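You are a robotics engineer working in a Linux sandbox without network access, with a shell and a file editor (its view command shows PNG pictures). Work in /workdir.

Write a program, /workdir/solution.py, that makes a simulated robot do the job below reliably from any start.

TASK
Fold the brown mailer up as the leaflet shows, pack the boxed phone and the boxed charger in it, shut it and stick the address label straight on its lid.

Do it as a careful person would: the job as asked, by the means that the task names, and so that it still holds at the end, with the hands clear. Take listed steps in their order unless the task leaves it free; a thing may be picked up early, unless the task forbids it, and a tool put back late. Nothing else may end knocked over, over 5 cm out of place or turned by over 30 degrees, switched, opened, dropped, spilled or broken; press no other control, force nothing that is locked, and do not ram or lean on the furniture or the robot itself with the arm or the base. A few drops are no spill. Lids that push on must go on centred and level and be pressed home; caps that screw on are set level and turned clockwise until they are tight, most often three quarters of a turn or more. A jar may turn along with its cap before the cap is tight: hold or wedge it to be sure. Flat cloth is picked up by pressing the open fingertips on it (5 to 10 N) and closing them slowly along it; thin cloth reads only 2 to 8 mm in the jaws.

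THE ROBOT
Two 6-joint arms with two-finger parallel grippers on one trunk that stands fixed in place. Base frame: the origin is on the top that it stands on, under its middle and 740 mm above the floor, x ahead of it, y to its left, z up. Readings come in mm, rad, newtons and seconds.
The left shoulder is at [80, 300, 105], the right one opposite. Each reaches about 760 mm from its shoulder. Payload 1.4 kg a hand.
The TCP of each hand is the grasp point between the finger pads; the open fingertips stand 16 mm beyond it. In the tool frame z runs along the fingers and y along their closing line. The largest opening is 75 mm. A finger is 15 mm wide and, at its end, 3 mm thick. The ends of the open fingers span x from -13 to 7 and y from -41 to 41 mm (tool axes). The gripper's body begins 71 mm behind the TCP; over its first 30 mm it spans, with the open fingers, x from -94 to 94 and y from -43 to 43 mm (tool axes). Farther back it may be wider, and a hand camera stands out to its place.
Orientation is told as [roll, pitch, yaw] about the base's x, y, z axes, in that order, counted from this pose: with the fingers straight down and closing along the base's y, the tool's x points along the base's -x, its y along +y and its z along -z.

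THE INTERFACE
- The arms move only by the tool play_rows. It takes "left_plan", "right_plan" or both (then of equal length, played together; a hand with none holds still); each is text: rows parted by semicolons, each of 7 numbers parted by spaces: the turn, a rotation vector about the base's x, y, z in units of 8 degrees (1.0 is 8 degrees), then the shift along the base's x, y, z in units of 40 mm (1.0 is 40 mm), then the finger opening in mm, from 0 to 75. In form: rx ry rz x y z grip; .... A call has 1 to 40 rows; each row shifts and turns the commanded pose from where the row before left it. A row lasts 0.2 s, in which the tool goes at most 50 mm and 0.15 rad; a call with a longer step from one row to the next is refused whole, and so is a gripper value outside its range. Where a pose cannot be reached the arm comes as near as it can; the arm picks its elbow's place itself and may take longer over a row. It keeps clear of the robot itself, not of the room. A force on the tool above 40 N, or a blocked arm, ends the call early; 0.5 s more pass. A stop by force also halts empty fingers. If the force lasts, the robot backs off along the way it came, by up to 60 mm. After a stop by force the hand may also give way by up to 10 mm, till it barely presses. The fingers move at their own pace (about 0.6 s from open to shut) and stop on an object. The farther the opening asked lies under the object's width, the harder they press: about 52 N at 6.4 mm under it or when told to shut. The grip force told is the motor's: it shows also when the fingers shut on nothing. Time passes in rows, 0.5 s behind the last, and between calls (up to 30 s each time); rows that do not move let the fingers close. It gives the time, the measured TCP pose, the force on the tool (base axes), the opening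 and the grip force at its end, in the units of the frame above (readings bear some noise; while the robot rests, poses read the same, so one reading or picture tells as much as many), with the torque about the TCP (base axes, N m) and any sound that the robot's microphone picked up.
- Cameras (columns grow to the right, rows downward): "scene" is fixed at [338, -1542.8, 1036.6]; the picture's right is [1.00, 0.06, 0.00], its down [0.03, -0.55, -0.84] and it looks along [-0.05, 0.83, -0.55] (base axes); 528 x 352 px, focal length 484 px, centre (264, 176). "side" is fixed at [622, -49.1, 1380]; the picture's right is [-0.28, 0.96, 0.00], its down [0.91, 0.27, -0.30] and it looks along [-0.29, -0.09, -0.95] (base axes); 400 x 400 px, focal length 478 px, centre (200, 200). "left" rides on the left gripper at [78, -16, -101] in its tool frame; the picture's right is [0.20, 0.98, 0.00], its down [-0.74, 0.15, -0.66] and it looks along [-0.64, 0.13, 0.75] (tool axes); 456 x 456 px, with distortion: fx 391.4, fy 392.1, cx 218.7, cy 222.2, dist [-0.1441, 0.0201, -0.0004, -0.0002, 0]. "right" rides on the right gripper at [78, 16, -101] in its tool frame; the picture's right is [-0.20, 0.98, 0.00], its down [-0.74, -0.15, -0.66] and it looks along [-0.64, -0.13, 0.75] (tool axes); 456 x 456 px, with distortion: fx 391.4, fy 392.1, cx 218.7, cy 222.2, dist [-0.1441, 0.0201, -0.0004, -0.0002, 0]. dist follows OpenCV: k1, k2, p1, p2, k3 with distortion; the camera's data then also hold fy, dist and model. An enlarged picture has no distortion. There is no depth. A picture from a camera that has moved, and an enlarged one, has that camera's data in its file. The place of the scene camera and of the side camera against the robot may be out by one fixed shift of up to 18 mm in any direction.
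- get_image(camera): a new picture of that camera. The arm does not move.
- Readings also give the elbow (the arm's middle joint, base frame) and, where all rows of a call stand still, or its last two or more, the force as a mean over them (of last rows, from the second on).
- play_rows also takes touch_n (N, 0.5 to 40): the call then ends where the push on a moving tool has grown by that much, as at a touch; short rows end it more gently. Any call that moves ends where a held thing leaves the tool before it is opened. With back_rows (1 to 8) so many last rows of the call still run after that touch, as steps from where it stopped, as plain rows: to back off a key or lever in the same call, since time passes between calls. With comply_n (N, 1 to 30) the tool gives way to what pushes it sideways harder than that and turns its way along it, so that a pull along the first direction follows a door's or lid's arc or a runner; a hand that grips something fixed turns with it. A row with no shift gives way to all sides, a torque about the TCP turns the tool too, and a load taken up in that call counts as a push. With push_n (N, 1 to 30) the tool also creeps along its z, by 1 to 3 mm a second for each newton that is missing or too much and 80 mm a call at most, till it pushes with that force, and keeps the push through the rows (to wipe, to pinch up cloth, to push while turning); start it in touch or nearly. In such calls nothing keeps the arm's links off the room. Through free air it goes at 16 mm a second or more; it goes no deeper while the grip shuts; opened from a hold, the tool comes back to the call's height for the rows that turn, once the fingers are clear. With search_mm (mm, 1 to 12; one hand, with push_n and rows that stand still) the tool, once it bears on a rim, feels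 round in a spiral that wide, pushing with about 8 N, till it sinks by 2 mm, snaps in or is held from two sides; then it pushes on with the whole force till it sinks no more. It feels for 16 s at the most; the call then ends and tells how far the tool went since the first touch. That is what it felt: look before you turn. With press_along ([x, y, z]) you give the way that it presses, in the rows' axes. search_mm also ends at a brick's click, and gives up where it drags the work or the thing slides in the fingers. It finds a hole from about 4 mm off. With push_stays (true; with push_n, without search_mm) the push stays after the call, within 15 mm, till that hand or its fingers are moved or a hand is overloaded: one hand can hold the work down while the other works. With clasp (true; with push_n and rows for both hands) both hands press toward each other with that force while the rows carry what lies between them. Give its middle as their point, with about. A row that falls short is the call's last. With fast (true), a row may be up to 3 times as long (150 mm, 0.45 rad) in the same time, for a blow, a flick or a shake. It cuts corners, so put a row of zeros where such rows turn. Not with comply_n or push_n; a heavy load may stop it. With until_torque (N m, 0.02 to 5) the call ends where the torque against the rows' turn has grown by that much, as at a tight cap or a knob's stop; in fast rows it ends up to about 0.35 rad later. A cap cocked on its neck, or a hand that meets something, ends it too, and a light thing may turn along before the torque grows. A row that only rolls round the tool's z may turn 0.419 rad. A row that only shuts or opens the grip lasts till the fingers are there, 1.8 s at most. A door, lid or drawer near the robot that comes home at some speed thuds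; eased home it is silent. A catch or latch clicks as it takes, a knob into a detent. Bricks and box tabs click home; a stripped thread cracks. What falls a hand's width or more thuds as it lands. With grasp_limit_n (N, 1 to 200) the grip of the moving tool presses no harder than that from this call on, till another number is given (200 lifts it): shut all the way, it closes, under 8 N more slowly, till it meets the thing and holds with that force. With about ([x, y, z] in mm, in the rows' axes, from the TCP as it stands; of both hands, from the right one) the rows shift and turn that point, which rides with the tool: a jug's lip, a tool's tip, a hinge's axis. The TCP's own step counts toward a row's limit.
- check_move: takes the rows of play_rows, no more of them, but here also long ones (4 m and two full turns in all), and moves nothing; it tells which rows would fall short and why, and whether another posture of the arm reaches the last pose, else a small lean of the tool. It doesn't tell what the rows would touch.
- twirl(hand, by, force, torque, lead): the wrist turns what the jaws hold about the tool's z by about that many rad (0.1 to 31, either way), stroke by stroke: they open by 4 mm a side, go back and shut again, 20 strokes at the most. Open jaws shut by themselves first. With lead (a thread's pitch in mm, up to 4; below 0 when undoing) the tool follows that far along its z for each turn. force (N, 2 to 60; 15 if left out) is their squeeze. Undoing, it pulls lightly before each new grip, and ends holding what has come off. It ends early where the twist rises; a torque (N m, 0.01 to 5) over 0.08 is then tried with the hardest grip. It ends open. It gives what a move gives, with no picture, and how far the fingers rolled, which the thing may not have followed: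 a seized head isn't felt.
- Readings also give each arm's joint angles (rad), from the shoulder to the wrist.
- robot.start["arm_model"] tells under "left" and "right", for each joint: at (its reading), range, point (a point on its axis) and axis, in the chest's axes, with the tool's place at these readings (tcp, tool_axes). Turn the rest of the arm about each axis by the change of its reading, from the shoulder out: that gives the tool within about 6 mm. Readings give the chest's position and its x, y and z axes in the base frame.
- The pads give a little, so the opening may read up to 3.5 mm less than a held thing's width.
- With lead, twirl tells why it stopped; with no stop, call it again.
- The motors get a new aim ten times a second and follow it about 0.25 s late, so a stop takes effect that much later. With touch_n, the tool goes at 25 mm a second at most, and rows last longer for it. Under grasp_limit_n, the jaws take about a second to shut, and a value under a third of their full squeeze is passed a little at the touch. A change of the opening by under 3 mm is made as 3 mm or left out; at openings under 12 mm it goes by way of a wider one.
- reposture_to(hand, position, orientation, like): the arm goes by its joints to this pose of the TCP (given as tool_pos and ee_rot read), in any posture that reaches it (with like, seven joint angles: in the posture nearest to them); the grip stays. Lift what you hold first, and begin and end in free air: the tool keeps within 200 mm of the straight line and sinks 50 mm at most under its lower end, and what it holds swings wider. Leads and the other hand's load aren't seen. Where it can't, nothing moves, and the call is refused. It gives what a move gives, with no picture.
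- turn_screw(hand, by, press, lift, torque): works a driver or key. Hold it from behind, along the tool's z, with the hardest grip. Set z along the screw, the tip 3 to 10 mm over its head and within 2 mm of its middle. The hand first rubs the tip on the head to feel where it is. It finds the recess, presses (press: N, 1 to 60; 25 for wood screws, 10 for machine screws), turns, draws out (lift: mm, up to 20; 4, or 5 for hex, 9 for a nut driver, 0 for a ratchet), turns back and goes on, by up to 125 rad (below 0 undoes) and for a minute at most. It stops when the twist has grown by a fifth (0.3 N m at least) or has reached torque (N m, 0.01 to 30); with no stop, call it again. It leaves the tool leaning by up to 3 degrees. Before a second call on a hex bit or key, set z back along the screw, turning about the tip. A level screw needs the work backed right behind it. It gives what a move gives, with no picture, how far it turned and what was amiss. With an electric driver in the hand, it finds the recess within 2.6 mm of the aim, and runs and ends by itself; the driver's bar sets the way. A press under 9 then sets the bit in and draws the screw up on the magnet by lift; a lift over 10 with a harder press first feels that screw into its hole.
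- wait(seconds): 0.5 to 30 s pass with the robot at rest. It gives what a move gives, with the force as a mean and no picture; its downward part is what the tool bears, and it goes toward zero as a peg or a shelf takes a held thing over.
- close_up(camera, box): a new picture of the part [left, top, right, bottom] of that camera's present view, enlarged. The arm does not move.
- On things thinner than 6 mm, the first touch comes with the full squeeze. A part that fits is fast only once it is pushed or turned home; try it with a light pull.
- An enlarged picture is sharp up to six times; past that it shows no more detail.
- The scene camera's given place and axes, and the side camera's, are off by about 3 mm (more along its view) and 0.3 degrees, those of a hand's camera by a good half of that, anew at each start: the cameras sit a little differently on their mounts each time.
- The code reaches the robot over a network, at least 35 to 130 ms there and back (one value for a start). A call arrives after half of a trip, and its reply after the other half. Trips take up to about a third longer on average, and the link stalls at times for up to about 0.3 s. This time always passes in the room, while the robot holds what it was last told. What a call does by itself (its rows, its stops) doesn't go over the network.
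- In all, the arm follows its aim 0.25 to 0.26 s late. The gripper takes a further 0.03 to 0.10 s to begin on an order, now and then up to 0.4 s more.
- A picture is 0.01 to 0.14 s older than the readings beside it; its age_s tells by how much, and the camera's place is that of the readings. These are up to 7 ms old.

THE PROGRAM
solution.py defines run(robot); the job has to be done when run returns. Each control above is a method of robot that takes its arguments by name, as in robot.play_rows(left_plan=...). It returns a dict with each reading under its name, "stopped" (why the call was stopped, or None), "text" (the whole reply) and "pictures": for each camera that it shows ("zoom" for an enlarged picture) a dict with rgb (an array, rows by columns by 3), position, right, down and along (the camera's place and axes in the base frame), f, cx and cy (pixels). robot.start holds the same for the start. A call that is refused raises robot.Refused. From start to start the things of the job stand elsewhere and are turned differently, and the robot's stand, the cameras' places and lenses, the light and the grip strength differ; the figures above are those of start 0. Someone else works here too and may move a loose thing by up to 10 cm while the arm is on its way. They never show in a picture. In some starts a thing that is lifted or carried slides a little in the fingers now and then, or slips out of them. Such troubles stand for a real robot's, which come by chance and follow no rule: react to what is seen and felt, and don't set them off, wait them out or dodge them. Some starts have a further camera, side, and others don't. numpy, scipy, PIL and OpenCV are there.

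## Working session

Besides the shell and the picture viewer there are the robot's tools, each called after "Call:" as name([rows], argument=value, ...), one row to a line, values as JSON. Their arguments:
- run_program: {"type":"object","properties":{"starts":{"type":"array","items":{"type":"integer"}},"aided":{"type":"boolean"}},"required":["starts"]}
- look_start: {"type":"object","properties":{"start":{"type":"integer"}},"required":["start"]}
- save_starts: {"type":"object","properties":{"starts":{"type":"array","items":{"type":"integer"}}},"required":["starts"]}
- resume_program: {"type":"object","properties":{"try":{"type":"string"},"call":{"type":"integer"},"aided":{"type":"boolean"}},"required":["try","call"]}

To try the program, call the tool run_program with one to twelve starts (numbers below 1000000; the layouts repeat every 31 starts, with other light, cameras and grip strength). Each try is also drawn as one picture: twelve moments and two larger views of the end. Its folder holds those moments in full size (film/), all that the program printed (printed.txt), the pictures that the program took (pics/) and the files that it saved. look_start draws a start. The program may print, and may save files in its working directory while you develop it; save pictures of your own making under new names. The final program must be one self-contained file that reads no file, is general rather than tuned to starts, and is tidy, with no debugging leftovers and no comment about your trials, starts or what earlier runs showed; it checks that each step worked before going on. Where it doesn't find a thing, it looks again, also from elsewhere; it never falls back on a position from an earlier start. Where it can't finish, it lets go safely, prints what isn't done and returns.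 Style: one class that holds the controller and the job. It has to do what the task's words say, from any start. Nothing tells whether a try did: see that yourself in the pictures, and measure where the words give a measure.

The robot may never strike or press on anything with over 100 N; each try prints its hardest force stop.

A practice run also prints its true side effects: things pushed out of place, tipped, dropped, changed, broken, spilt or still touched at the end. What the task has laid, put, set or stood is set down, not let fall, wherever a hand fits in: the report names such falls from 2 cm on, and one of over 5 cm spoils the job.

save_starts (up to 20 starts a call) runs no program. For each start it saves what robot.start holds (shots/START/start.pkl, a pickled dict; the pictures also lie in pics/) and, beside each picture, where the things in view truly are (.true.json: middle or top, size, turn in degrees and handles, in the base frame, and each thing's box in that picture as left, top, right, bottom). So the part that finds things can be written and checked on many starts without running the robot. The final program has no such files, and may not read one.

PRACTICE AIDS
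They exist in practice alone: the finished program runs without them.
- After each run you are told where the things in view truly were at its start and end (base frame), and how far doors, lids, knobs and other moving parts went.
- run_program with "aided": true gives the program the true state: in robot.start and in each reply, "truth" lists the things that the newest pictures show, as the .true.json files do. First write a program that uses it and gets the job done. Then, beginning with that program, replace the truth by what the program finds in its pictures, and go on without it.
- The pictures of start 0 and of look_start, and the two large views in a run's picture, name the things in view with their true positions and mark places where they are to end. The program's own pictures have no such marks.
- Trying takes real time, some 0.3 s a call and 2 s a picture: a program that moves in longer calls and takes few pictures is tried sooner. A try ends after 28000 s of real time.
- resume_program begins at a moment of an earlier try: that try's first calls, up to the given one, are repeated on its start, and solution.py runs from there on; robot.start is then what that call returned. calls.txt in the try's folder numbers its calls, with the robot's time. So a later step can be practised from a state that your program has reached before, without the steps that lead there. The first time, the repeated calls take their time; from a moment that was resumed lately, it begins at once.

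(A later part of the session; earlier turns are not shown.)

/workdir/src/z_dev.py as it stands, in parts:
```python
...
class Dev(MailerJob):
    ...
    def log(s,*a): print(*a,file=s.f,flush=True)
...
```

View /workdir/start0/pics/000_side.png

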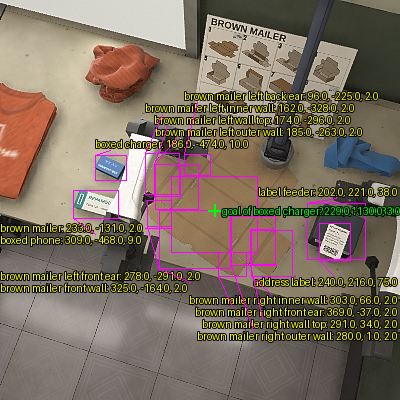

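```bash
cd /workdir && sed -n 150,260p dev/h.py | cut -c1-260; cut -c1-170 runs/066_start2/log.txt | sed 's/\. / /g; s/\.\]/]/g; s/  */ /g'
```

```text
    arc=lambda a,r=103:[X+(X2-X)*min(1,a/50),s*(108.2+r*cos(a)-14*sin(a)*(a<60)),1.5+r*sin(a)]
    W=plan(c,h,[([X,s*265,25],R(54),g,{}),([X,s*260,-12],R(54),g,{}),([X,s*212,-12],R(54),g,{})]+[(arc(a),R(54),g,{}) for a in(10,30,50,70,88)],skip=sk,tag='side')
    c.travel(h,W[0],0); c.move(h,*W[1:],step=8,tag='raised'); c.see('raised',rad=170,show=False)
    for U,L in(((84,94),(124,54)),((72,78),(u+3,44)),((69,62),(u,40)),((71,44),(u,33)),((78,27),(u,22)),((84,15),(u,14))):
        d=np.subtract(L,U); w=norm(d); phi=np.degrees(np.arctan2(-d[1],d[0]))
        P,t,_=c.reach(h,apply(c.box,[X2,s*L[0],L[1]]),c.box[:3,:3]@R(phi),g,c.surroundings(skip=sk),(-3,-s*w/2,16),opening=w,margin=0)
        keep_on(c,h,shift(0.7*(apply(c.aim[h],TIP)-c.tip(h)))@P,grip=[w],step=5)
        c.strain(h,P,most=15,within=3,tries=1); c.state('roll',[h]); c.see(f'roll{U[1]}',rad=150,show=False)
    at=lambda z:c.reach(h,apply(c.box,[X2,s*105.5,z]),c.box[:3,:3]@R(0),g,c.surroundings(skip=sk),opening=9,margin=0)[0]
    keep_on(c,h,at(16),grip=0,rest=4,step=4,grasp_limit_n=12,tag='squeeze'); c.see('squeeze',rad=150,show=False)
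    keep_on(c,h,at(28),step=3,rest=3,tag='up'); c.see('up',rad=150,show=False)
    keep_on(c,h,at(28),rest=2,grasp_limit_n=4); keep_on(c,h,at(14),step=2,tag='down'); c.see('down',rad=150,show=False)
    c.move(h,grip=30,grasp_limit_n=200); rise(c,h,75); c.see('off',rad=170); c.sync()

def side(c,h,s,X=-15,X2=15,lean=25,u=112):
    g=(0,12,0); sk=[(n,s) for n in('outer','rim','inner','front ear','back ear')]
    R=lambda phi:side_axes(s,phi,lean)
    arc=lambda a,r=103:[X+(X2-X)*min(1,a/50),s*(108.2+r*cos(a)-14*sin(a)*(a<60)),1.5+r*sin(a)]
    W=plan(c,h,[([X,s*265,25],R(54),g,{}),([X,s*260,-12],R(54),g,{}),([X,s*212,-12],R(54),g,{})]+[(arc(a),R(54),g,{}) for a in(10,30,50,70,88)],skip=sk,tag='side')
    c.travel(h,W[0],0); c.move(h,*W[1:],step=8,tag='raised'); c.see('raised',rad=170,show=False)
    for U,L in(((84,94),(124,54)),((72,78),(u+3,44)),((69,62),(u,40)),((71,44),(u,33)),((78,27),(u,22)),((84,15),(u,14))):
        d=np.subtract(L,U); w=norm(d); phi=np.degrees(np.arctan2(-d[1],d[0]))
        P,t,_=c.reach(h,apply(c.box,[X2,s*L[0],L[1]]),c.box[:3,:3]@R(phi),g,c.surroundings(skip=sk),(-3,-s*w/2,16),opening=w,margin=0)
        keep_on(c,h,shift(0.7*(apply(c.aim[h],TIP)-c.tip(h)))@P,grip=[w],step=5)
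        c.strain(h,P,most=15,within=3,tries=1); c.state('roll',[h])
    at=lambda y,z:c.reach(h,apply(c.box,[X2,s*y,z]),c.box[:3,:3]@R(0),g,c.surroundings(skip=sk),opening=9,margin=0)[0]
    keep_on(c,h,at(103,21),grip=[17],rest=2,step=3,tag='squeeze'); c.see('squeeze',rad=150,show=False)
    keep_on(c,h,at(105.5,29),grip=[8],step=3,rest=2,tag='up'); c.see('up',rad=150,show=False)
    keep_on(c,h,at(105.5,29),grip=16,rest=2); keep_on(c,h,at(105.5,38),step=4); keep_on(c,h,at(105.5,38),grip=0,rest=3,grasp_limit_n=4,tag='light'); keep_on(c,h,at(105.5,24),step=2,tag='down'); c.see('down',rad=150,show=False)
    c.move(h,grip=30,grasp_limit_n=200); rise(c,h,75); c.see('off',rad=170); c.sync()

def edge_axes(s,t,cam=-1):
    z=vec(cos(t),-s*sin(t),0); x=cam*vec(-sin(t),-s*cos(t),0)
    return np.c_[x,np.cross(z,x),z]
def fold_stop(c,n,folds,p,R,give):
    M=panel_pose(n,{**c.folds,**folds}); return (apply(M,p),M[:3,:3]@R,give,folds)
def flap(c,h,s,last=122,t=55,secs=10):
    l=c.folds['lid']; R=edge_axes(s,t); p=vec(-273,s*45,1.5); g=(0,0,0); sk=['flap','lid']; f0=c.folds['flap']
    st=[fold_stop(c,'flap',{'flap':f0},p-70*R[:,2],R,(0,15,0))]+[fold_stop(c,'flap',{'flap':f,'lid':l-12*f/last},p,R,(0,5,0)) for f in np.linspace(f0,last,8)]
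    st+=[fold_stop(c,'flap',{'flap':70,'lid':l-6},p-d*R[:,2],R,(10,15,10) if d else g) for d in(0,62)]
    W=plan(c,h,st,20,skip=sk,tag='flap')
    c.travel(h,W[0],36); c.move(h,W[1],step=10,tag='at'); c.move(h,grip=0); c.move(h,*W[2:9],step=8,tag='bent'); c.see('flap',c=(-60,0,130),rad=200)
    c.take(c.robot.wait(seconds=secs)); c.move(h,W[7],W[6],W[9],step=10); c.move(h,grip=30); c.move(h,W[10],step=10); c.see('flap off',c=(-60,0,130),rad=200,show=False); c.sync()
def wing(c,h,s,last=115,t=72,secs=5,deep=36):
    n=('wing',s); R=edge_axes(s,t); p=vec(-195,s*110,1.5); g=(0,8,0); sk=[n,'lid']; w0=c.folds.get(n,0)
    st=[fold_stop(c,n,{n:w0},p-70*R[:,2],R,g)]+[fold_stop(c,n,{n:w},p,R,g) for w in np.linspace(w0,last,7)]
    st+=[fold_stop(c,n,{n:62},p-d*R[:,2],R,g) for d in(0,70)]
    W=plan(c,h,st,20,skip=sk,tag='wing')
    c.travel(h,W[0],36); c.move(h,W[1],step=10,tag='at'); c.move(h,grip=3); c.move(h,*W[2:8],step=8,tag='bent'); c.see('wing',c=(-60,0,130),rad=200)
    c.take(c.robot.wait(seconds=secs)); c.move(h,W[6],W[5],W[8],step=10); c.move(h,grip=30); c.move(h,W[9],step=10); c.see('wing off',c=(-60,0,130),rad=200,show=False); c.sync()
    R=edge_axes(s,80); at=lambda Y,w:fold_stop(c,'lid',{},[-195,s*Y,w/2-5],R,g)
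    W=plan(c,h,[at(165,46),at(96.4-deep,46),at(96.4-deep,12)],46,skip=sk,tag='nip')
    c.travel(h,W[0],46); c.move(h,W[1],step=8,tag='in'); c.see('in',c=(-60,0,130),rad=200)
    keep_on(c,h,W[2],grip=[12],step=3,rest=2,tag='nip'); c.see('nip',c=(-60,0,130),rad=200)
    c.move(h,W[1],grip=[60],step=5); c.move(h,W[0],step=10); c.see('nip off',c=(-60,0,130),rad=200); c.sync()
def wing(c,h,s,last=108,t=85,secs=0,deep=36,nip=12,secs2=3):
    n=('wing',s); R=edge_axes(s,t); p=vec(-188,s*116,1.5); g=(0,6,0); sk=[n,'lid']; w0=c.folds.get(n,0)
    st=[fold_stop(c,n,{n:w0},p-60*R[:,2],R,g)]+[fold_stop(c,n,{n:w},p,R,g) for w in np.linspace(w0,last,7)]
    st+=[fold_stop(c,n,{n:55},p-d*R[:,2],R,g) for d in(0,55)]
    W=plan(c,h,st,20,skip=sk,tag='wing')
    c.travel(h,W[0],36); c.move(h,W[1],step=10,tag='at'); c.move(h,grip=3); c.move(h,*W[2:8],step=8,tag='bent'); c.see('wing',c=(-60,0,130),rad=200)
    if secs: c.take(c.robot.wait(seconds=secs))
    c.move(h,W[6],W[5],W[8],step=10); c.move(h,grip=30); c.move(h,W[9],step=10); c.see('wing off',c=(-60,0,130),rad=200,show=False); c.sync()
    R=edge_axes(s,80); at=lambda Y,w:fold_stop(c,'lid',{},[-195,s*Y,w/2-5],R,g)
    W=plan(c,h,[at(160,46),at(96.4-deep,46),at(96.4-deep,nip),at(96.4-deep,75),at(150,75)],46,skip=sk,tag='nip')
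    c.travel(h,W[0],46); c.move(h,W[1],step=8,tag='in')
    keep_on(c,h,W[2],grip=[nip],step=3,rest=2,tag='nip'); c.see('nip',c=(-60,0,130),rad=200,show=False)
    if secs2: c.take(c.robot.wait(seconds=secs2))
    c.move(h,W[3],grip=[75],step=5); c.see('open',c=(-60,0,130),rad=200,show=False); c.move(h,W[4],step=10); c.see('nip off',c=(-60,0,130),rad=200); c.sync()
def wing(c,h,s,last=98,t=85,secs=0,deep=36,nip=12,secs2=3):
    n=('wing',s); R=edge_axes(s,t); p=vec(-188,s*116,1.5); g=(0,6,0); sk=[n,'lid']; w0=c.folds.get(n,0)
    Y=rotation([s*12,0,0])
    st=[fold_stop(c,n,{n:w0},p-50*R[:,2]+[0,0,6],Y@R,(8,10,0))]+[fold_stop(c,n,{n:w0},p,Y@R,g)]+[fold_stop(c,n,{n:w},p,R,g) for w in np.linspace(w0,last,7)[1:]]
    st+=[fold_stop(c,n,{n:55},p-d*R[:,2],R,g) for d in(0,50)]
    W=plan(c,h,st,20,skip=sk,tag='wing')
    c.travel(h,W[0],40); c.move(h,W[1],step=10,tag='at'); c.move(h,grip=3); c.move(h,*W[2:8],step=8,tag='bent'); c.see('wing',c=(-60,0,130),rad=200)
    if secs: c.take(c.robot.wait(seconds=secs))
    c.move(h,W[6],W[5],W[8],step=10); c.move(h,grip=30); c.move(h,W[9],step=10); c.see('wing off',c=(-60,0,130),rad=200,show=False); c.sync()
    R=edge_axes(s,80); at=lambda y,w,k=1:fold_stop(c,'lid',{},[-195,s*y,w/2-6],rotation([s*12*k,0,0])@R,(6,8,0))
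    W=plan(c,h,[at(150,33),at(96.4-deep,33,.5),at(96.4-deep,nip,0),at(96.4-deep,75,.5),at(120,75),at(150,75,1.5)],46,skip=sk,tag='nip')
    c.travel(h,W[0],33); c.move(h,W[1],step=8,tag='in'); c.see('in',c=(-60,0,130),rad=200,show=False)
    keep_on(c,h,W[2],grip=[nip],step=3,rest=2,tag='nip'); c.see('nip',c=(-60,0,130),rad=200,show=False)
    if secs2: c.take(c.robot.wait(seconds=secs2))
    c.move(h,W[3],grip=[75],step=5); c.see('open',c=(-60,0,130),rad=200,show=False); c.move(h,*W[4:],step=10); c.see('nip off',c=(-60,0,130),rad=200); c.sync()
    away(c,h)

def pack(c,name,z0,h='right',cam=90):
    frame,size=c.things[name]; y=yaw_of(frame)+(90 if size[1]>size[0] else 0); sh=c.arms[h]['point'][0]
    y=y+180*(cos(y-bearing(frame[:3,3]-sh))>0); w=min(size[:2]); zt=max(4,size[2]-15)
    P=tip_pose(tool_axes(y,0),frame[:3,3]+[12*cos(y),12*sin(y),zt])
    A,t,d=c.reach(h,apply(P,TIP)+[0,0,40],P[:3,:3],(10,15,0),c.surroundings(),opening=75); c.log(name,size,y,'pick',t,d,c.solve(h,P)[1])
    c.travel(h,A,75); c.move(h,up(P,20),P,step=8); c.anchor(h); c.strain(h,P,most=8,within=1.5,tries=1,); c.move(h,grip=w-4,rest=2,tag='grip')
    F0=c.force(h); c.move(h,A,step=8,tag='lift'); c.log('weight',c.force(h)-F0); del c.things[name]
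    W=plan(c,h,[([12,20*sin(cam),z0+zt+z],tool_axes(cam,0),g,{}) for z,g in((95,(12,15,0)),(45,(5,8,0)),(3,(0,0,0)))],w)
    A2,t,d=c.reach(h,apply(A,TIP)+[0,0,70],P[:3,:3],(10,20,0),c.surroundings(),opening=75); c.move(h,A2)
    c.travel(h,W[0]); c.move(h,*W[1:],step=8,tag='down'); c.move(h,rest=3,push_n=3,tag='set'); c.move(h,grip=min(75,w+12)); c.anchor(h); c.move(h,W[1],W[0],step=12); c.see(name,show=False)
    c.log(np.array(apply(inverse(c.box),c.truth['boxed '+name]['centre'])),c.truth['boxed '+name]['yaw']-yaw_of(c.box))
def funnel(c,lam,f,a,b,t=0,s=1,Y=0):
    "lid finger at a from the crease, flap finger at b"
    C=vec(-66.4+129.7*cos(lam),64.5+129.7*sin(lam)); n=lambda q:vec(cos(q),sin(q))
    U=C-a*n(lam)+1.5*n(lam+90); L=C+b*n(lam-f)+1.5*n(lam-f+90)
    return U,L
def jaws(U,L,Y,s,t):
    d=np.subtract(L,U); w=norm(d); m=(np.add(U,L))/2
    return ([m[0],Y,m[1]],rotation([0,-bearing(d),0])@tool_axes(90*s,t)),w

def shut(c,h,s,t=20,Y=0,stop=True):
    sk=['lid','flap',('wing',1),('wing',-1)]; o=OTHER[h]; l0=90-c.folds['lid']; n=lambda q:vec(cos(q),sin(q)); g=(4,20,4)
    C=lambda lam:vec(-66.4,64.5)+129.7*n(lam)
    def straddle(U,lam,q=0): return (*jaws(U,U+75*n(q),Y,s,t)[0],g,{'lid':90-lam})
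    st=[straddle(C(l0)+[-14,50],l0),straddle(C(l0)+[-14,-20],l0)]+[straddle(C(a)+[-4,-22],a) for a in np.linspace(l0,80,3)]+[straddle(funnel(c,a,70,25,0)[0],a,q) for a,q in((65,0),(52,3),(42,6))]
 T#46 80s survey [ 251 -228 29] 
 edge 414 wall 436 phone [-1.4 1.9 0.1] charger [2.7 0.9 2.8] label [ 0.4 1.4 -0.8]
== 1 raise the front wall #47 94s
#47 94s carry r[40 0 8] to [ 311 -228 29]
 T#57 120s [ 298 -232 27] err [11 1 1] 
#57 120s do l cost 7.5/1.3 hold [-20 -40 7] z [ 0.5 0.3 -0.8]
 #65 145s s9 l[ 60 -79 36] lag[-21 -1 5] F[ 5 4 -1] w0 front=112
 T#72 159s [ 298 -231 27] front=61(+7)
== 2 raise the back wall #73 160s
#73 160s carry r[ 83 -55 36] to [ 343 -171 -103]
 T#83 185s [ 339 -177 -103] err [-4 3 1] 
#83 185s do l cost 0.7/0.0 hold [ 28 -25 7] z [-0.2 0.6 -0.8]
 #91 212s s8 l[-73 55 104] lag[ 3 2 -2] F[-3 -4 0] w0 box[-6 24 -1] back=10 lid=113
 #98 238s s19 l[-15 35 17] lag[ 9 -0 2] F[-6 1 2] w0 box[ 68 -13 -4] front=58 back=53 lid=48
 T#103 247s [ 309 -244 -108] err [30 67 5] front=58 back=25(+65) lid=58(-80) be+=0(-38) be-=0(-38)
#103 247s carry r[40 0 8] to [ 324 -124 -108]
 T#114 271s [ 320 -143 -108] err [-5 17 2] back=22
#114 271s do l cost 0.6/0.0 hold [ 28 -25 7] z [-0.2 0.6 -0.8]
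 #127 308s s9 l[-16 79 19] lag[ 31 -44 24] F[-11 10 0] w0 box[ 36 29 -22] back=75 lid=40 TILT
 T#135 321s [ 334 -166 -128] err [-14 23 20] back=39(+51) lid=58(-80) be+=0(-38) be-=0(-38)
#135 321s do l cost 2.1/1.5 hold [ 28 -25 7] z [-0.2 0.6 -0.8]
 #150 361s s9 l[-14 57 15] lag[-16 -22 -47] F[-3 -2 19] w0 box[ 7 11 -6] be-=-69 back=159 lid=-77 be+=-72
 >> #151 365s the right forearm leant on something, up to 4 N
 T#156 373s [ 338 -176 -134] err [-4 10 6] back=89 lid=-31(+9) be+=-40 be-=-39
== 3 crease the front wall #157 374s
#157 374s carry r[ 85 -55 36] to [ 338 -116 -114]
 T#166 392s [ 336 -126 -116] err [ 2 12 1] front=61 back=84(+5)
#166 392s do r cost 0.1/0.0 hold [-22 25 7] z [ 0.1 0.2 -1 ]
 #178 423s s5 r[15 25 19] lag[ 2 0 -10] F[10 1 11] w0 box[-5 1 -0] fe-=-75 front=160 fe+=-75
 T#184 435s [ 339 -122 -116] err [-3 -4 0] front=96 fe+=-42(+8) fe-=-42(+8)
== 4 fold an ear in #185 439s
#185 439s carry l[ 63 -55 36] to [ 324 -212 154]
 T#196 466s [ 327 -218 155] err [-1 4 -0] front=90(+6)
#196 466s do l cost 0.2/0.0 hold [10 40 7] z [ 0 0 -1]
 #204 495s s9 l[ 36 -63 27] lag[ 1 0 -1] F[-3 0 1] w0 fe-=155 front=83
 T#210 505s [ 326 -218 155] front=83(+7) fe-=93
== 5 fold an ear in #211 506s
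#211 506s do l cost 0.3/0.0 hold [10 40 7] z [ 0 0 -1]
 #221 539s s9 l[-36 -62 25] lag[-1 0 3] F[ 5 -3 -0] w0 be-=146
 T#228 552s [ 326 -218 155] be-=86
== 6 roll a side wall in #229 553s
#229 553s do l cost 0.0/0.0 hold [10 40 7] z [ 0 0 -1]
 #238 575s s8 l[ 14 -104 73] lag[ 6 -4 -9] F[-4 -0 4] w57 fe-=97 o-=91 r-=33 i-=12 be-=96 lid=-30
 #240 577s s9 l[ 14 -95 60] lag[ 5 -2 -6] F[-2 -1 4] w54 r-=63
 #242 578s s10 l[ 14 -90 53] lag[ 4 -2 -6] F[ 4 -3 3] w49 r-=75 i-=22
 #246 581s s11 l[ 13 -90 38] lag[ 9 -5 -5] F[-4 2 2] w42 fe-=94 i-=57 be-=94
 #249 583s s12 l[ 16 -95 23] lag[ 7 -5 -7] F[-1 -1 4] w34 fe-=89 o-=88 r-=72 i-=79 be-=89
 #251 584s s13 l[ 16 -98 14] lag[ 5 -4 -5] F[ 5 -4 1] w26 i-=92
 #254 587s s14 l[ 16 -102 19] lag[-1 -1 2] F[ 5 -2 -4] w17 r-=69 i-=103
 #258 590s s15 l[ 17 -106 23] lag[-2 0 7] F[-1 0 -6] w8 o-=90 i-=112
 #263 595s mv l[ 15 -106 34] lag[-0 1 1] F[-0 0 0] w10 r-=64 i-=114
 #265 598s mv l[ 15 -107 27] lag[ 0 1 -11] F[ 0 1 17] w8 i-=116
 #267 598s mv l[ 15 -104 19] lag[ 1 -2 -2] F[ 2 -1 5] w20 r-=62 i-=108
 #269 600s mv l[ 15 -103 32] lag[ 0 -3 3] F[-0 1 -3] w20 r-=59 i-=106
 #271 602s mv l[ 16 -104 33] lag[-1 -1 1] F[-3 2 0] w14 r-=61 i-=111
 #273 606s mv l[ 14 -106 18] lag[ 1 1 -2] F[-4 2 5] w10 i-=118
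 #275 607s mv l[ 14 -104 18] lag[ 1 -2 -1] F[ 2 -1 1] w20 r-=59 i-=112
 #277 608s mv l[ 15 -103 33] lag[ 0 -3 2] F[ 7 -4 -3] w20 r-=57 i-=107
 #279 611s mv l[ 16 -106 33] lag[-1 -0 2] F[ 1 -1 0] w9 r-=61 i-=119
 #281 614s mv l[ 15 -107 29] lag[ 0 1 -13] F[ 7 -3 15] w9 
 #283 615s mv l[ 14 -104 19] lag[ 1 -2 -3] F[ 2 -1 5] w20 i-=110
 #285 616s mv l[ 15 -103 32] lag[ 0 -3 3] F[ 2 -0 -2] w20 r-=57 i-=107
 #287 618s mv l[ 14 -102 34] lag[ 1 -3 1] F[ 2 -1 -2] w30 i-=100
 #288 618s s16 l[ 14 -102 34] lag[ 1 -3 1] F[ 2 -1 -2] w30 
 T#295 628s [ 326 -217 155] lid=-35(+6) fe-=89 o-=52(+38) r-=40(+41) i-=71(+28)
#295 628s do l cost 0.0/0.0 hold [10 40 7] z [ 0 0 -1]
 #305 644s s2 l[ 16 -106 69] lag[-2 -1 5] F[ 2 -1 -2] w56 o-=72 i-=59
 #308 646s s3 l[ 14 -94 61] lag[0 0 1] F[-3 -1 2] w56 o-=82 be-=88
 #310 648s s4 l[ 14 -90 51] lag[ 2 -0 0] F[ 4 -3 0] w49 o-=88 i-=68
 #312 650s s5 l[ 14 -90 40] lag[ 2 -1 -1] F[-1 -1 2] w42 r-=48 i-=83
 #314 651s s6 l[ 14 -94 24] lag[ 2 -2 -1] F[ 4 -4 2] w32 r-=55 i-=97
 #316 652s s7 l[ 15 -96 16] lag[ 2 -3 -2] F[ 3 -3 0] w26 r-=59 i-=104
 #319 654s s8 l[ 16 -101 20] lag[-0 -3 2] F[ 4 -4 -3] w16 o-=90 i-=112
 #323 657s s9 l[ 17 -105 24] lag[-2 -1 6] F[ 1 -2 -9] w9 r-=61 i-=118 be-=90
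 #328 662s mv l[ 16 -105 32] lag[-1 -0 2] F[ 1 -1 -0] w9 
 #330 665s mv l[ 17 -106 28] lag[ -2 0 -12] F[ 4 -1 19] w9 
 #332 666s mv l[ 15 -102 19] lag[-0 -4 -2] F[ 1 -0 5] w20 i-=107
 #334 668s mv l[ 16 -101 31] lag[-2 -4 4] F[ 1 -0 -2] w20 r-=58
 #336 670s mv l[ 17 -104 32] lag[-2 -1 3] F[ 0 -0 0] w11 r-=62 i-=114
 #338 673s mv l[ 15 -105 18] lag[ 0 -1 -1] F[ 2 -1 2] w11 
 #340 674s mv l[ 14 -102 17] lag[ 1 -4 -1] F[-1 1 2] w21 i-=108
 #342 675s mv l[ 15 -102 30] lag[-0 -4 5] F[-1 -0 0] w21 r-=58
 #344 678s mv l[ 17 -105 31] lag[-2 -1 4] F[-3 2 -0] w9 r-=62 i-=117
 #346 680s mv l[ 16 -106 26] lag[-1 0 -9] F[ 2 -1 16] w9 
 #348 681s mv l[ 15 -102 18] lag[ 0 -4 -1] F[ 2 -1 6] w20 i-=108
 #350 683s mv l[ 16 -102 30] lag[-1 -4 5] F[-2 1 -3] w20 r-=58
 #352 684s mv l[ 16 -101 30] lag[-1 -4 4] F[-0 1 -2] w30 i-=101
 #353 684s s10 l[ 16 -101 30] lag[-1 -4 4] F[-0 1 -2] w30 
 T#361 695s [ 326 -216 155] o-=52(+38) r-=40(+41) i-=71(+28)
#361 695s do l cost 0.0/0.0 hold [10 40 7] z [ 0 0 -1]
 #370 710s s2 l[ 13 -104 73] lag[ 1 -0 1] F[-2 -2 1] w56 o-=75
 #372 712s s3 l[ 15 -96 61] lag[1 2 1] F[ 4 -2 0] w56 o-=80
 #374 713s s4 l[ 14 -91 51] lag[2 2 0] F[ 5 -4 -0] w48 o-=86 be-=89
 #376 715s s5 l[ 15 -90 39] lag[ 2 0 -1] F[ 3 -3 2] w41 o-=88 r-=49 i-=83
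 #378 716s s6 l[ 14 -94 25] lag[ 2 -1 -1] F[ 3 -3 0] w34 r-=54 i-=96
 #380 718s s7 l[ 15 -96 15] lag[ 2 -3 -1] F[ 5 -3 -0] w28 r-=58 i-=103
 #383 720s s8 l[ 15 -102 19] lag[ 0 -2 3] F[ 5 -2 -2] w16 i-=113
 #387 722s s9 l[ 15 -106 23] lag[-1 0 7] F[ 4 -2 -10] w8 o-=90 i-=120
 #392 728s mv l[ 14 -106 32] lag[1 0 2] F[-2 1 1] w8 
 #394 731s mv l[ 14 -107 29] lag[ 1 1 -12] F[ 3 -1 20] w9 r-=60
 #396 732s mv l[ 14 -104 17] lag[ 1 -2 -1] F[1 0 6] w20 i-=111
 #398 734s mv l[ 15 -103 31] lag[ 0 -3 4] F[ 2 1 -2] w20 r-=56 i-=109
 #400 736s mv l[ 15 -104 31] lag[-0 -2 3] F[-1 1 0] w15 i-=114
 #402 739s mv l[ 14 -107 19] lag[ 1 1 -3] F[-3 1 7] w9 r-=60 i-=120
 #404 740s mv l[ 14 -104 15] lag[ 1 -2 1] F[1 0 1] w20 r-=58 i-=113
 #406 741s mv l[ 15 -103 30] lag[ 1 -3 4] F[-0 1 -3] w20 r-=55 i-=110
 #408 744s mv l[ 16 -106 31] lag[-0 -0 3] F[ 2 -1 -3] w8 r-=59 i-=120
 #410 747s mv l[ 16 -106 27] lag[ -1 1 -11] F[ 3 -1 18] w8 
 #412 748s mv l[ 15 -104 19] lag[ 0 -2 -2] F[ 1 -0 6] w20 i-=111
 #414 750s mv l[ 15 -102 31] lag[-0 -4 4] F[-3 2 0] w21 r-=56 i-=108
 #416 751s mv l[ 15 -102 31] lag[ 0 -3 4] F[-4 3 1] w30 i-=103
 #417 751s s10 l[ 15 -102 31] lag[ 0 -3 4] F[-4 3 1] w30 
 T#424 761s [ 326 -215 155] o-=52(+38) r-=40(+41) i-=72(+27)
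EXC RuntimeError('it failed three times') exp:1647>work:1540>carry_out:1645>carry_out:1521>require:300
end #424 761s real 851 cpu 37
```

```bash
cd /workdir && cat > lg.sh <<'E'
#!/bin/bash
# lg.sh run-prefix [grep pattern]
for d in /workdir/runs/$1*; do echo "--- $(basename $d)"; cut -c1-${W:-170} $d/log.txt | sed 's/\. / /g; s/\.\]/]/g; s/  */ /g; s/\[ /[/g' | grep -E "${2:-.}"; done
E
chmod +x lg.sh; ls -d runs/03[5-9]* runs/04[0-3]*; W=200 ./lg.sh 037 | grep -v plan | head -40;  W=200 ./lg.sh 038 | grep -v plan | head -40
```

```text
runs/035_start13
runs/036_start13
runs/037_start13
runs/038_start13
runs/039_start13
runs/040_start13
runs/041_start13
runs/042_start13
runs/043_start13
--- 037_start13
#155 296s z24 w28 l tip[16.6 -97.4 23.5] lag[-1.6 -1.6 0.5] rl1 F[-3.7 0.9 1.3] w27.1
 T#156 z24 [337 -78 2] 152 0 back=86 front=86 be-=90 fe-=90 i-=60 o-=89 r-=98 lid=-18? be+=-39 fe+=-32 flap=-1?
#157 297s z12 w28 l tip[13.2 -98.2 15.3] lag[1.8 -0.8 -3.3] rl1 F[2.8 -0.5 3.4] w27.1
 T#158 z12 [337 -78 2] 152 0 back=86 front=86 be-=90 fe-=90 i-=63 o-=89 r-=98 lid=-18? be+=-39 fe+=-32 flap=-1?
 >> stopped in row 5 (left hand): the held thing left the tool; the commanded pose is now the measured one
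#160 301s z20 w18 l tip[13.3 -102.1 18.7] lag[1.7 0.1 1.3] rl0 F[-1.6 -0.5 -4.5] w16.4
 T#161 z20 [337 -78 2] 152 0 back=86 front=86 be-=90 fe-=90 i-=97 o-=89 r-=74 lid=-18? be+=-39 fe+=-32 flap=-1?
 >> stopped in row 5 (left hand): the held thing left the tool; the commanded pose is now the measured one
#163 304s z28 w10 l tip[16.7 -106.1 24.1] lag[-1.7 1.1 3.9] rl1 F[-3.9 0.8 -6.9] w9.4
 T#164 z28 [336 -76 3] 153 1 back=86 front=86 be-=90 fe-=90 i-=109 o-=90 r-=71 lid=-18? be+=-39 fe+=-32 o+=1 flap=-1?
#165 305s z30 w6 l tip[17.1 -105.8 24.7] lag[-2.1 0.8 5.3] rl1 F[-4.3 1.5 -2.3] w8.6
 T#166 z30 [336 -76 3] 153 1 back=86 front=86 be-=90 fe-=90 i-=110 o-=90 r-=70 lid=-18? be+=-39 fe+=-32 o+=1 flap=-1?
#167 307s z22 w6 l tip[18.1 -106.3 21 ] lag[-3.1 1.3 1 ] rl1 F[-4 0.1 0 ] w8.6
 T#168 z22 [336 -76 2] 153 0 back=86 front=86 be-=90 fe-=90 i-=109 o-=90 r-=71 lid=-18? be+=-39 fe+=-32 flap=-1?
#169 308s z22 w16 l tip[17.6 -106.3 21.2] lag[-2.6 1.3 0.8] rl1 F[-0.9 0 -2.1] w15.6
 T#170 z22 [336 -76 2] 153 0 back=86 front=86 be-=90 fe-=90 i-=109 o-=90 r-=70 lid=-18? be+=-39 fe+=-32 flap=-1?
 T#173 off [336 -76 2] 153 0 back=86 front=86 be-=90 fe-=90 i-=109 o-=90 r-=69 lid=-18? be+=-39? fe+=-32 flap=-1?
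MARK side1 174
--- 038_start13
#176 316s press l tip[16.8 -104.9 68.7] lag[-1.8 -0.1 -2.7] rl1 F[-3.4 0.6 4.5] w0.0
 T#177 press [336 -76 2] 153 0 back=86 front=86 be-=90 fe-=90 i-=109 o-=90 r-=70 lid=-18? be+=-39 fe+=-32 flap=-1?
['stopped', 'text', 'time', 'chest position', 'chest axes', 'stops so far', 'truth', 'pictures']
#178 317s press l tip[17 -105.1 67.4] lag[-2 0.1 -7.4] rl0 F[-2.6 0.4 11.3] w0.0
 T#179 press [336 -76 2] 153 0 back=86 front=86 be-=90 fe-=90 i-=109 o-=90 r-=70 lid=-18? be+=-39? fe+=-32 flap=-1?
['stopped', 'text', 'time', 'chest position', 'chest axes', 'stops so far', 'truth', 'pictures']
#180 318s press l tip[16.5 -106.6 65.2] lag[-1.5 1.6 -11.2] rl1 F[3.6 -0.9 15.2] w0.0
 T#181 press [336 -76 2] 153 0 back=86 front=86 be-=90 fe-=90 i-=109 o-=90 r-=70 lid=-18? be+=-39? fe+=-32 flap=-1?
['stopped', 'text', 'time', 'chest position', 'chest axes', 'stops so far', 'truth', 'pictures']
#182 319s press l tip[16.6 -107 63.3] lag[-1.6 2 -15.3] rl1 F[2.6 -0.8 23.6] w0.0
 T#183 press [336 -76 2] 153 0 back=86 front=86 be-=90 fe-=90 i-=109 o-=90 r-=70 lid=-18? be+=-39? fe+=-32 flap=-1?
['stopped', 'text', 'time', 'chest position', 'chest axes', 'stops so far', 'truth', 'pictures']
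 T#185 off [336 -75 2] 153 0 back=86 front=86 be-=90 fe-=90 i-=109 o-=90 r-=70 lid=-18? be+=-39? fe+=-32 flap=-1?
MARK side1 186
```

```bash
cd /workdir && W=200 ./lg.sh 036 | grep -v plan | sed 's/lid=.*//' | tail -32;  for r in 039 040 041 042 043; do W=200 ./lg.sh $r | grep -v plan | sed 's/lid=.*//' | tail -22 | cut -c1-130; done
```

```text
#102 190s est 157 k 8 l tip[17.8 -1 17.1] lag[31.4 -8 -53.9] rl15 F[1.3 -4.2 15.1] w0.0
#102 190s est 157 k 8 r tip[-24.2 37.3 4.6] lag[4.2 -2.3 2.4] rl1 F[1.1 0.9 5.1] w0.0
 T#104 held [336 -77 2] 153 0 back=86 front=155 be-=-38? fe-=-59 
 T#106 off [336 -77 2] 153 0 back=86 front=93 be-=-38? fe-=-32 
#111 211s hold r tip[20 46.8 3.5] lag[0 -1.8 3.5] rl1 F[1.7 1.3 20.9] w0.0
 T#112 held [336 -77 2] 153 0 back=86 front=93 be-=-38? fe-=-32 
MARK walls 113
#116 224s ear l tip[36.4 -63.4 25.4] lag[2.1 -0.8 -1.8] rl1 F[-3.5 -0.2 1 ] w0.0
 T#117 ear [336 -77 2] 153 0 back=86 front=84 be-=-38 fe-=152 
 T#120 ear off [336 -77 2] 153 0 back=86 front=82 be-=-38 fe-=91 
#125 250s ear l tip[-36.3 -65.4 24.8] lag[-2 -2.6 3.3] rl1 F[-2.8 0.6 0.8] w0.0
 T#126 ear [337 -77 2] 153 0 back=82 front=82 be-=148 fe-=91 
 T#129 ear off [337 -77 2] 153 0 back=82 front=82 be-=87 fe-=91 
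MARK ears 130
#133 276s raised l tip[12.3 -114.2 104.5] lag[2.7 2.4 -0.1] rl1 F[-3.2 -2.4 0 ] w0.0
 T#134 raised [337 -78 2] 152 0 back=82 front=83 be-=89 fe-=91 i-=5 o-=86 r-=6 
#137 280s roll l tip[14.6 -105.1 73.2] lag[6.6 -1.5 -6.8] rl2 F[-2.9 -1 3.1] w56.9
 T#138 roll94 [337 -78 2] 152 0 back=82 front=82 be-=96 fe-=96 i-=12 o-=91 r-=32 
#139 282s roll l tip[15.9 -93.2 59.9] lag[3.7 -1.3 -3.7] rl1 F[-0.7 -1.6 1.8] w53.8
 T#140 roll78 [337 -78 2] 152 0 back=82 front=82 be-=96 fe-=96 i-=12 o-=91 r-=63 
#141 283s roll l tip[14.1 -89.6 52.3] lag[3.5 -1.9 -3.9] rl1 F[3 -1.6 0.7] w48.2
 T#142 roll62 [337 -78 2] 152 0 back=83 front=83 be-=95 fe-=95 i-=19 o-=91 r-=78 
#145 287s roll l tip[13.3 -92 41.2] lag[8.5 -3.4 -3.6] rl2 F[-5.3 1.2 2.9] w40.6
 T#146 roll48 [337 -78 2] 152 0 back=85 front=85 be-=92 fe-=92 i-=36 o-=90 r-=89 
#148 289s roll l tip[13.3 -96.8 34.9] lag[9.6 -3.4 -7.1] rl2 F[-0.3 0.5 4.1] w30.4
 T#149 roll37 [337 -78 2] 152 0 back=86 front=86 be-=90 fe-=90 i-=46 o-=89 r-=98 
#152 292s roll l tip[13 -101 30.2] lag[13.9 -5 -2.7] rl3 F[-6.9 0.8 3.6] w19.8
 T#153 roll31 [337 -78 2] 152 0 back=86 front=86 be-=90 fe-=90 i-=64 o-=89 r-=98 
MARK rolled 154
#155 295s squeeze l tip[11.5 -101.4 30.1] lag[3.5 -3.6 -0.1] rl2 F[5.4 -3.6 -2.1] w17.6
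 T#156 squeeze [337 -78 2] 152 0 back=86 front=86 be-=90 fe-=90 i-=74 o-=89 r-=90 
 T#159 off [337 -78 2] 152 0 back=86 front=86 be-=87 fe-=89 i-=40 o-=52 r-=57 
--- 039_start13
squeeze 9.2 [90.0, 69.8, 110.3]
 >> heard: click, click
#191 330s down l tip[16.6 -106.4 30.5] lag[-1.6 1.4 -2.5] rl0 F[0.9 -0.3 8.2] w9.5
down 9.5 [90.0, 80.2, 100.1]
#193 331s down l tip[14.9 -106.4 26.2] lag[0.1 1.4 -4.2] rl0 F[3.7 -1 7.7] w9.5
down 9.5 [90.0, 80.6, 99.8]
#195 332s down l tip[13.4 -107.1 20.5] lag[1.6 2.1 -4.5] rl1 F[1.9 -0 9.1] w9.4
down 9.4 [90.0, 81.7, 98.7]
open 20.4 [89.6, 81.4, 97.8]
squeeze 9.0 [90.1, 81.8, 98.6]
#202 338s down l tip[16.2 -106.3 30 ] lag[-1.2 1.3 -2 ] rl0 F[-2.3 1.3 6.6] w9.0
down 9.0 [90.0, 81.8, 98.6]
#204 340s down l tip[16.6 -106.3 28.7] lag[-1.6 1.3 -6.7] rl0 F[3 -1.3 15.2] w9.0
down 9.0 [90.0, 81.8, 98.6]
#206 341s down l tip[16.3 -106.8 27.1] lag[-1.3 1.8 -11.1] rl0 F[6.4 -1.1 24.6] w9.0
down 9.0 [90.0, 81.8, 98.6]
open 20.0 [89.6, 81.6, 97.7]
 T#214 off [336 -75 2] 153 0 back=88 front=88 be-=90? fe-=90 i-=98 o-=90 r-=82 
MARK side1 215
--- 040_start13
#92 173s hold r tip[-20.1 35.9 3.1] lag[0.1 -0.9 3.9] rl0 F[1.6 1 18.7] w0.0
#94 179s travelled l tip[109.7 -10.4 53 ] lag[0.6 0.4 0.9] rl0 F[2.8 -1.3 0.7] w0.0
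#94 179s travelled r tip[-20 35.8 3.1] lag[0 -0.8 3.9] rl0 F[2 0.9 20.5] w0.0
 T#95 a [323 -68 2] 154 0 back=86 front=79 be-=-38 
 T#96 a [323 -68 2] 154 0 back=86 front=79 be-=-38 
#97 180s w l tip[72.5 -10.3 49.4] lag[1.5 0.3 1.6] rl0 F[1.3 -0.1 0.3] w0.0
#97 180s w r tip[-20 35.8 3.1] lag[0 -0.8 3.9] rl0 F[1.4 1.2 21.5] w0.0
[67.2 -6 146.2 -4.7 119.5 113.6] [68.2 -6.6 146 -2.9 122 113.2] 72.9330603343416
#98 181s w l tip[65.1 -11.9 48.7] lag[-0.9 1.9 2.8] rl1 F[0.1 2.4 0.2] w0.0
#98 181s w r tip[-20 35.8 3.1] lag[0 -0.8 3.9] rl0 F[1.8 1 22.1] w0.0
[65.4 -5.1 146.1 -6.4 117.5 114.1] [65.9 -5.5 146.1 -5.8 119 113.9] 64.41944614285336
#99 182s w l tip[54.7 -10.9 49.7] lag[-0.1 0.9 0.4] rl1 F[2.3 0.5 2.6] w0.0
#99 182s w r tip[-20 35.8 3.1] lag[0 -0.8 3.9] rl0 F[1.7 1.1 22.1] w0.0
[63.9 -3.4 148.1 -14.2 116.1 114.5] [64.4 -3.6 148.4 -13.9 117.7 114.1] 56.64219171906801
 T#100 b [323 -68 2] 154 0 back=86 front=107 be-=-38? 
 T#101 b [323 -68 2] 154 0 back=86 front=107 be-=-38? 
#252 443s raised r tip[15.9 112.4 103.4] lag[-0.9 -0.6 1 ] rl1 F[-2.8 2.6 -0.3] w0.0
 T#253 raised [321 -12 2] -155 0 back=88 front=90 be-=90 fe-=90 i-=98 o-=90 r-=82 
#255 446s roll r tip[13.6 103 75.8] lag[2.4 3.1 -5.1] rl2 F[-1 1.1 3.8] w56.8
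 T#256 roll94 [321 -12 2] -155 0 back=88? front=90 be-=90 fe-=90 i-=98 o-=90 r-=82 
#257 447s roll r tip[13.8 91.6 61.3] lag[2.9 4.1 -3.9] rl2 F[-3.1 2.8 2.6] w54.0
 T#258 roll78 [321 -12 2] -155 0 back=88? front=90 be-=90 fe-=90 i-=98 o-=90 r-=82 
#259 449s roll r tip[14.5 90.5 52.1] lag[2.5 2.9 -3.8] rl2 F[-3.2 0.7 2.5] w48.7
 T#260 roll62 [321 -12 2] -155 0 back=88? front=90 be-=90 fe-=90 i-=98 o-=90 r-=82 
#262 451s roll r tip[13.2 90.3 39.4] lag[5.4 6 -5.6] rl3 F[-2.9 -2.6 3.6] w43.0
 T#263 roll44 [321 -12 2] -155 0 back=88? front=90 be-=90 fe-=90 i-=98 o-=90 r-=82 
#264 452s roll r tip[13.4 93.1 24.9] lag[5.4 6.1 -4.3] rl3 F[-0.3 -0.2 2.9] w34.6
 T#265 roll27 [321 -12 2] -155 0 back=88? front=90 be-=90 fe-=90 i-=98 o-=90 r-=82 
#266 454s roll r tip[14.3 95.4 15 ] lag[4.5 6.9 -3.5] rl3 F[1.3 0.7 4.4] w28.1
 T#267 roll15 [321 -12 2] -155 0 back=88? front=90 be-=90 fe-=90 i-=98 o-=90 r-=82 
#268 455s squeeze r tip[13.7 96.2 15.9] lag[1.3 9.3 0.1] rl3 F[2.9 -0.6 -1.4] w26.0
 T#269 squeeze [321 -12 2] -155 0 back=88 front=90 be-=90 fe-=90 i-=98 o-=90 r-=82 
#270 458s up r tip[16 99.1 25.7] lag[-1 6.4 2.3] rl2 F[0.1 -1.9 -5 ] w22.6
 T#271 up [320 -13 2] -156 0 back=88 front=90 be-=90 fe-=90 i-=98 o-=90 r-=82 
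#273 461s down r tip[14.4 98.3 18.6] lag[0.6 7.2 -4.6] rl3 F[3.1 -1.8 12.1] w24.5
 T#274 down [320 -13 2] -156 0 back=88 front=90 be-=90 fe-=90 i-=98 o-=90 r-=82 
 T#277 off [320 -13 2] -156 0 back=88 front=90 be-=90 fe-=90 i-=98 o-=90 r-=82 
MARK side2 279
--- 042_start13
#252 443s raised r tip[14.8 112.8 103.8] lag[0.2 -1 0.7] rl1 F[-3.3 4.1 0.4] w0.0
 T#253 raised [321 -12 2] -155 0 back=88 front=90 be-=90 fe-=90 i-=98 o-=90 r-=82 
#255 446s roll r tip[13.2 102.5 75.1] lag[4 2.4 -4.4] rl2 F[-1.9 1.9 3.2] w56.8
#256 448s roll r tip[13.8 92.1 62.8] lag[4 3.1 -4.9] rl2 F[0.2 1.8 2.8] w54.0
#257 449s roll r tip[14.4 90.9 51.6] lag[3.4 1.8 -4 ] rl2 F[-3.7 1.2 2.8] w50.2
#259 451s roll r tip[13.9 90.2 38.4] lag[4.2 5.9 -5.3] rl2 F[0.6 -0.5 5.3] w42.2
#260 452s roll r tip[13.6 92.9 24.2] lag[4.3 6.2 -3.4] rl2 F[-3.4 -0.5 2.9] w35.0
#262 454s roll r tip[12.1 95.9 15.8] lag[8.3 9.6 -7.3] rl3 F[1.9 -2.1 13.6] w26.8
 >> stopped in row 6 (right hand): the held thing left the tool; the commanded pose is now the measured one
#263 456s squeeze r tip[14.2 102.5 20.7] lag[0 0 0] rl0 F[-0.6 -0.1 0.7] w17.3
#264 457s squeeze r tip[14.8 102.6 20.6] lag[0.2 0.4 0.4] rl0 F[1.6 1 -0.9] w17.3
 T#265 squeeze [321 -12 2] -155 0 back=88 front=90 be-=90 fe-=90 i-=98 o-=90 r-=82 
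#266 459s up r tip[13.5 104 27.8] lag[1.5 1.5 1.2] rl0 F[-0.5 -0.1 -0.4] w9.6
 T#267 up [321 -12 2] -155 0 back=88 front=90 be-=90 fe-=90 i-=98 o-=90 r-=82 
#270 464s light r tip[13.7 104.3 37.2] lag[1.3 1.2 0.8] rl0 F[-2.5 -0.8 0.2] w8.6
#271 466s down r tip[14.3 104.6 32.6] lag[0.7 0.9 -8.6] rl1 F[5.6 -0.4 23 ] w8.6
 T#272 down [321 -13 2] -155 0 back=88 front=90 be-=90 fe-=90 i-=98 o-=90 r-=82 
 T#275 off [321 -13 2] -155 0 back=88 front=90 be-=90 fe-=90 i-=98 o-=90 r-=82 
 T#277 done [321 -13 2] -155 0 back=88 front=90 be-=90 fe-=90 i-=98 o-=90 r-=82 
 T#278 done [321 -13 2] -155 0 back=88 front=90 be-=90 fe-=90 i-=98 o-=90 r-=82 
MARK side2 279
--- 043_start13
#281 474s over r tip[5.3 102.8 75.4] lag[-0.3 -0.8 -3.4] rl0 F[0.7 -0.6 1.5] w0.0
#282 475s press r tip[5.6 103.5 71.6] lag[-0.6 -1.5 -3.6] rl0 F[-0.1 -0.6 0.8] w0.0
p 0.0 [89.9, 69.3, 109.4]
#284 476s press r tip[5.4 103.5 69.5] lag[-0.4 -1.5 -5.5] rl0 F[-0.3 -0.9 6.8] w0.0
p 0.0 [89.9, 69.5, 109.2]
#286 477s press r tip[5.5 103.5 68.7] lag[-0.5 -1.5 -8.7] rl0 F[0.7 -0.7 15.2] w0.0
p 0.0 [89.9, 69.7, 109.0]
#288 478s press r tip[5.5 102.8 67.5] lag[-0.5 -0.8 -11.5] rl0 F[3.7 -0.2 22.6] w0.0
p 0.0 [89.9, 69.8, 108.9]
#290 479s press r tip[6.2 102.6 64.3] lag[-1.2 -0.6 -12.3] rl0 F[4.7 0.7 24.3] w0.0
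p 0.0 [89.9, 69.8, 108.8]
off 0.0 [89.9, 69.5, 109.1]
MARK side2 294
 T#299 done [321 -13 2] -155 0 back=88? front=90? be-=90 fe-=90? i-=98 o-=90 r-=82 
 T#300 done [321 -13 2] -155 0 back=88? front=90? be-=90 fe-=90? i-=98 o-=90 r-=82 
MARK box 301
```

```bash
cd /workdir && W=200 ./lg.sh 039 | grep -v plan | sed 's/lid=.*//' | head -14;  W=200 ./lg.sh 044 | grep -v plan | sed 's/lid=.*//' | head -20; cat runs/039_start13/calls.txt | sed -n 175,193p | cut -c1-250; cat runs/044_start13/calls.txt | sed -n 295,305p | cut -c1-250
```

```text
--- 039_start13
squeeze 9.2 [90.0, 69.8, 110.3]
 >> heard: click, click
#191 330s down l tip[16.6 -106.4 30.5] lag[-1.6 1.4 -2.5] rl0 F[0.9 -0.3 8.2] w9.5
down 9.5 [90.0, 80.2, 100.1]
#193 331s down l tip[14.9 -106.4 26.2] lag[0.1 1.4 -4.2] rl0 F[3.7 -1 7.7] w9.5
down 9.5 [90.0, 80.6, 99.8]
#195 332s down l tip[13.4 -107.1 20.5] lag[1.6 2.1 -4.5] rl1 F[1.9 -0 9.1] w9.4
down 9.4 [90.0, 81.7, 98.7]
open 20.4 [89.6, 81.4, 97.8]
squeeze 9.0 [90.1, 81.8, 98.6]
#202 338s down l tip[16.2 -106.3 30 ] lag[-1.2 1.3 -2 ] rl0 F[-2.3 1.3 6.6] w9.0
down 9.0 [90.0, 81.8, 98.6]
#204 340s down l tip[16.6 -106.3 28.7] lag[-1.6 1.3 -6.7] rl0 F[3 -1.3 15.2] w9.0
--- 044_start13
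#282 478s sq r tip[14 105.3 36.2] lag[1 -0.3 -2.2] rl0 F[0.7 -0.2 -0.1] w8.9 g20.0
squeeze 8.9 [90.0, 69.2, 110.8]
#284 479s down r tip[14.3 104.8 35.2] lag[0.7 0.2 -7.2] rl0 F[1.5 -0.4 12.5] w8.9 g20.0
down 8.9 [90.0, 69.4, 110.7]
 >> heard: click, click
#286 480s down r tip[13.7 105.9 32.4] lag[1.3 -0.9 -10.4] rl1 F[5.8 0.5 22.3] w9.1 g21.4
down 9.1 [89.8, 80.6, 99.8]
#288 482s down r tip[13.9 105.6 27.9] lag[1.1 -0.6 -11.9] rl1 F[8.6 -0.2 25.1] w9.2 g21.4
down 9.2 [89.9, 80.6, 99.7]
open 20.2 [89.6, 80.4, 98.9]
MARK side2 295
 T#299 done [322 -14 2] -155 0 back=89? front=90? be-=90 fe-=90? i-=98 o-=90 r-=82 
MARK box 300
175 313.6 s play_rows
176 315.6 s play_rows
177 315.7 s close_up
178 316.8 s play_rows
179 316.8 s close_up
180 317.8 s play_rows
181 317.8 s close_up
182 318.8 s play_rows
183 318.8 s close_up
184 320.6 s play_rows
185 320.6 s close_up
186 321.7 s wait
187 323.0 s play_rows
188 325.0 s play_rows
189 328.6 s play_rows
190 328.6 s close_up
191 329.8 s play_rows
192 329.9 s close_up
193 331.0 s play_rows
295 487.3 s wait
296 489.5 s play_rows
297 493.7 s play_rows
298 494.5 s play_rows
299 494.5 s close_up
300 495.6 s wait
```

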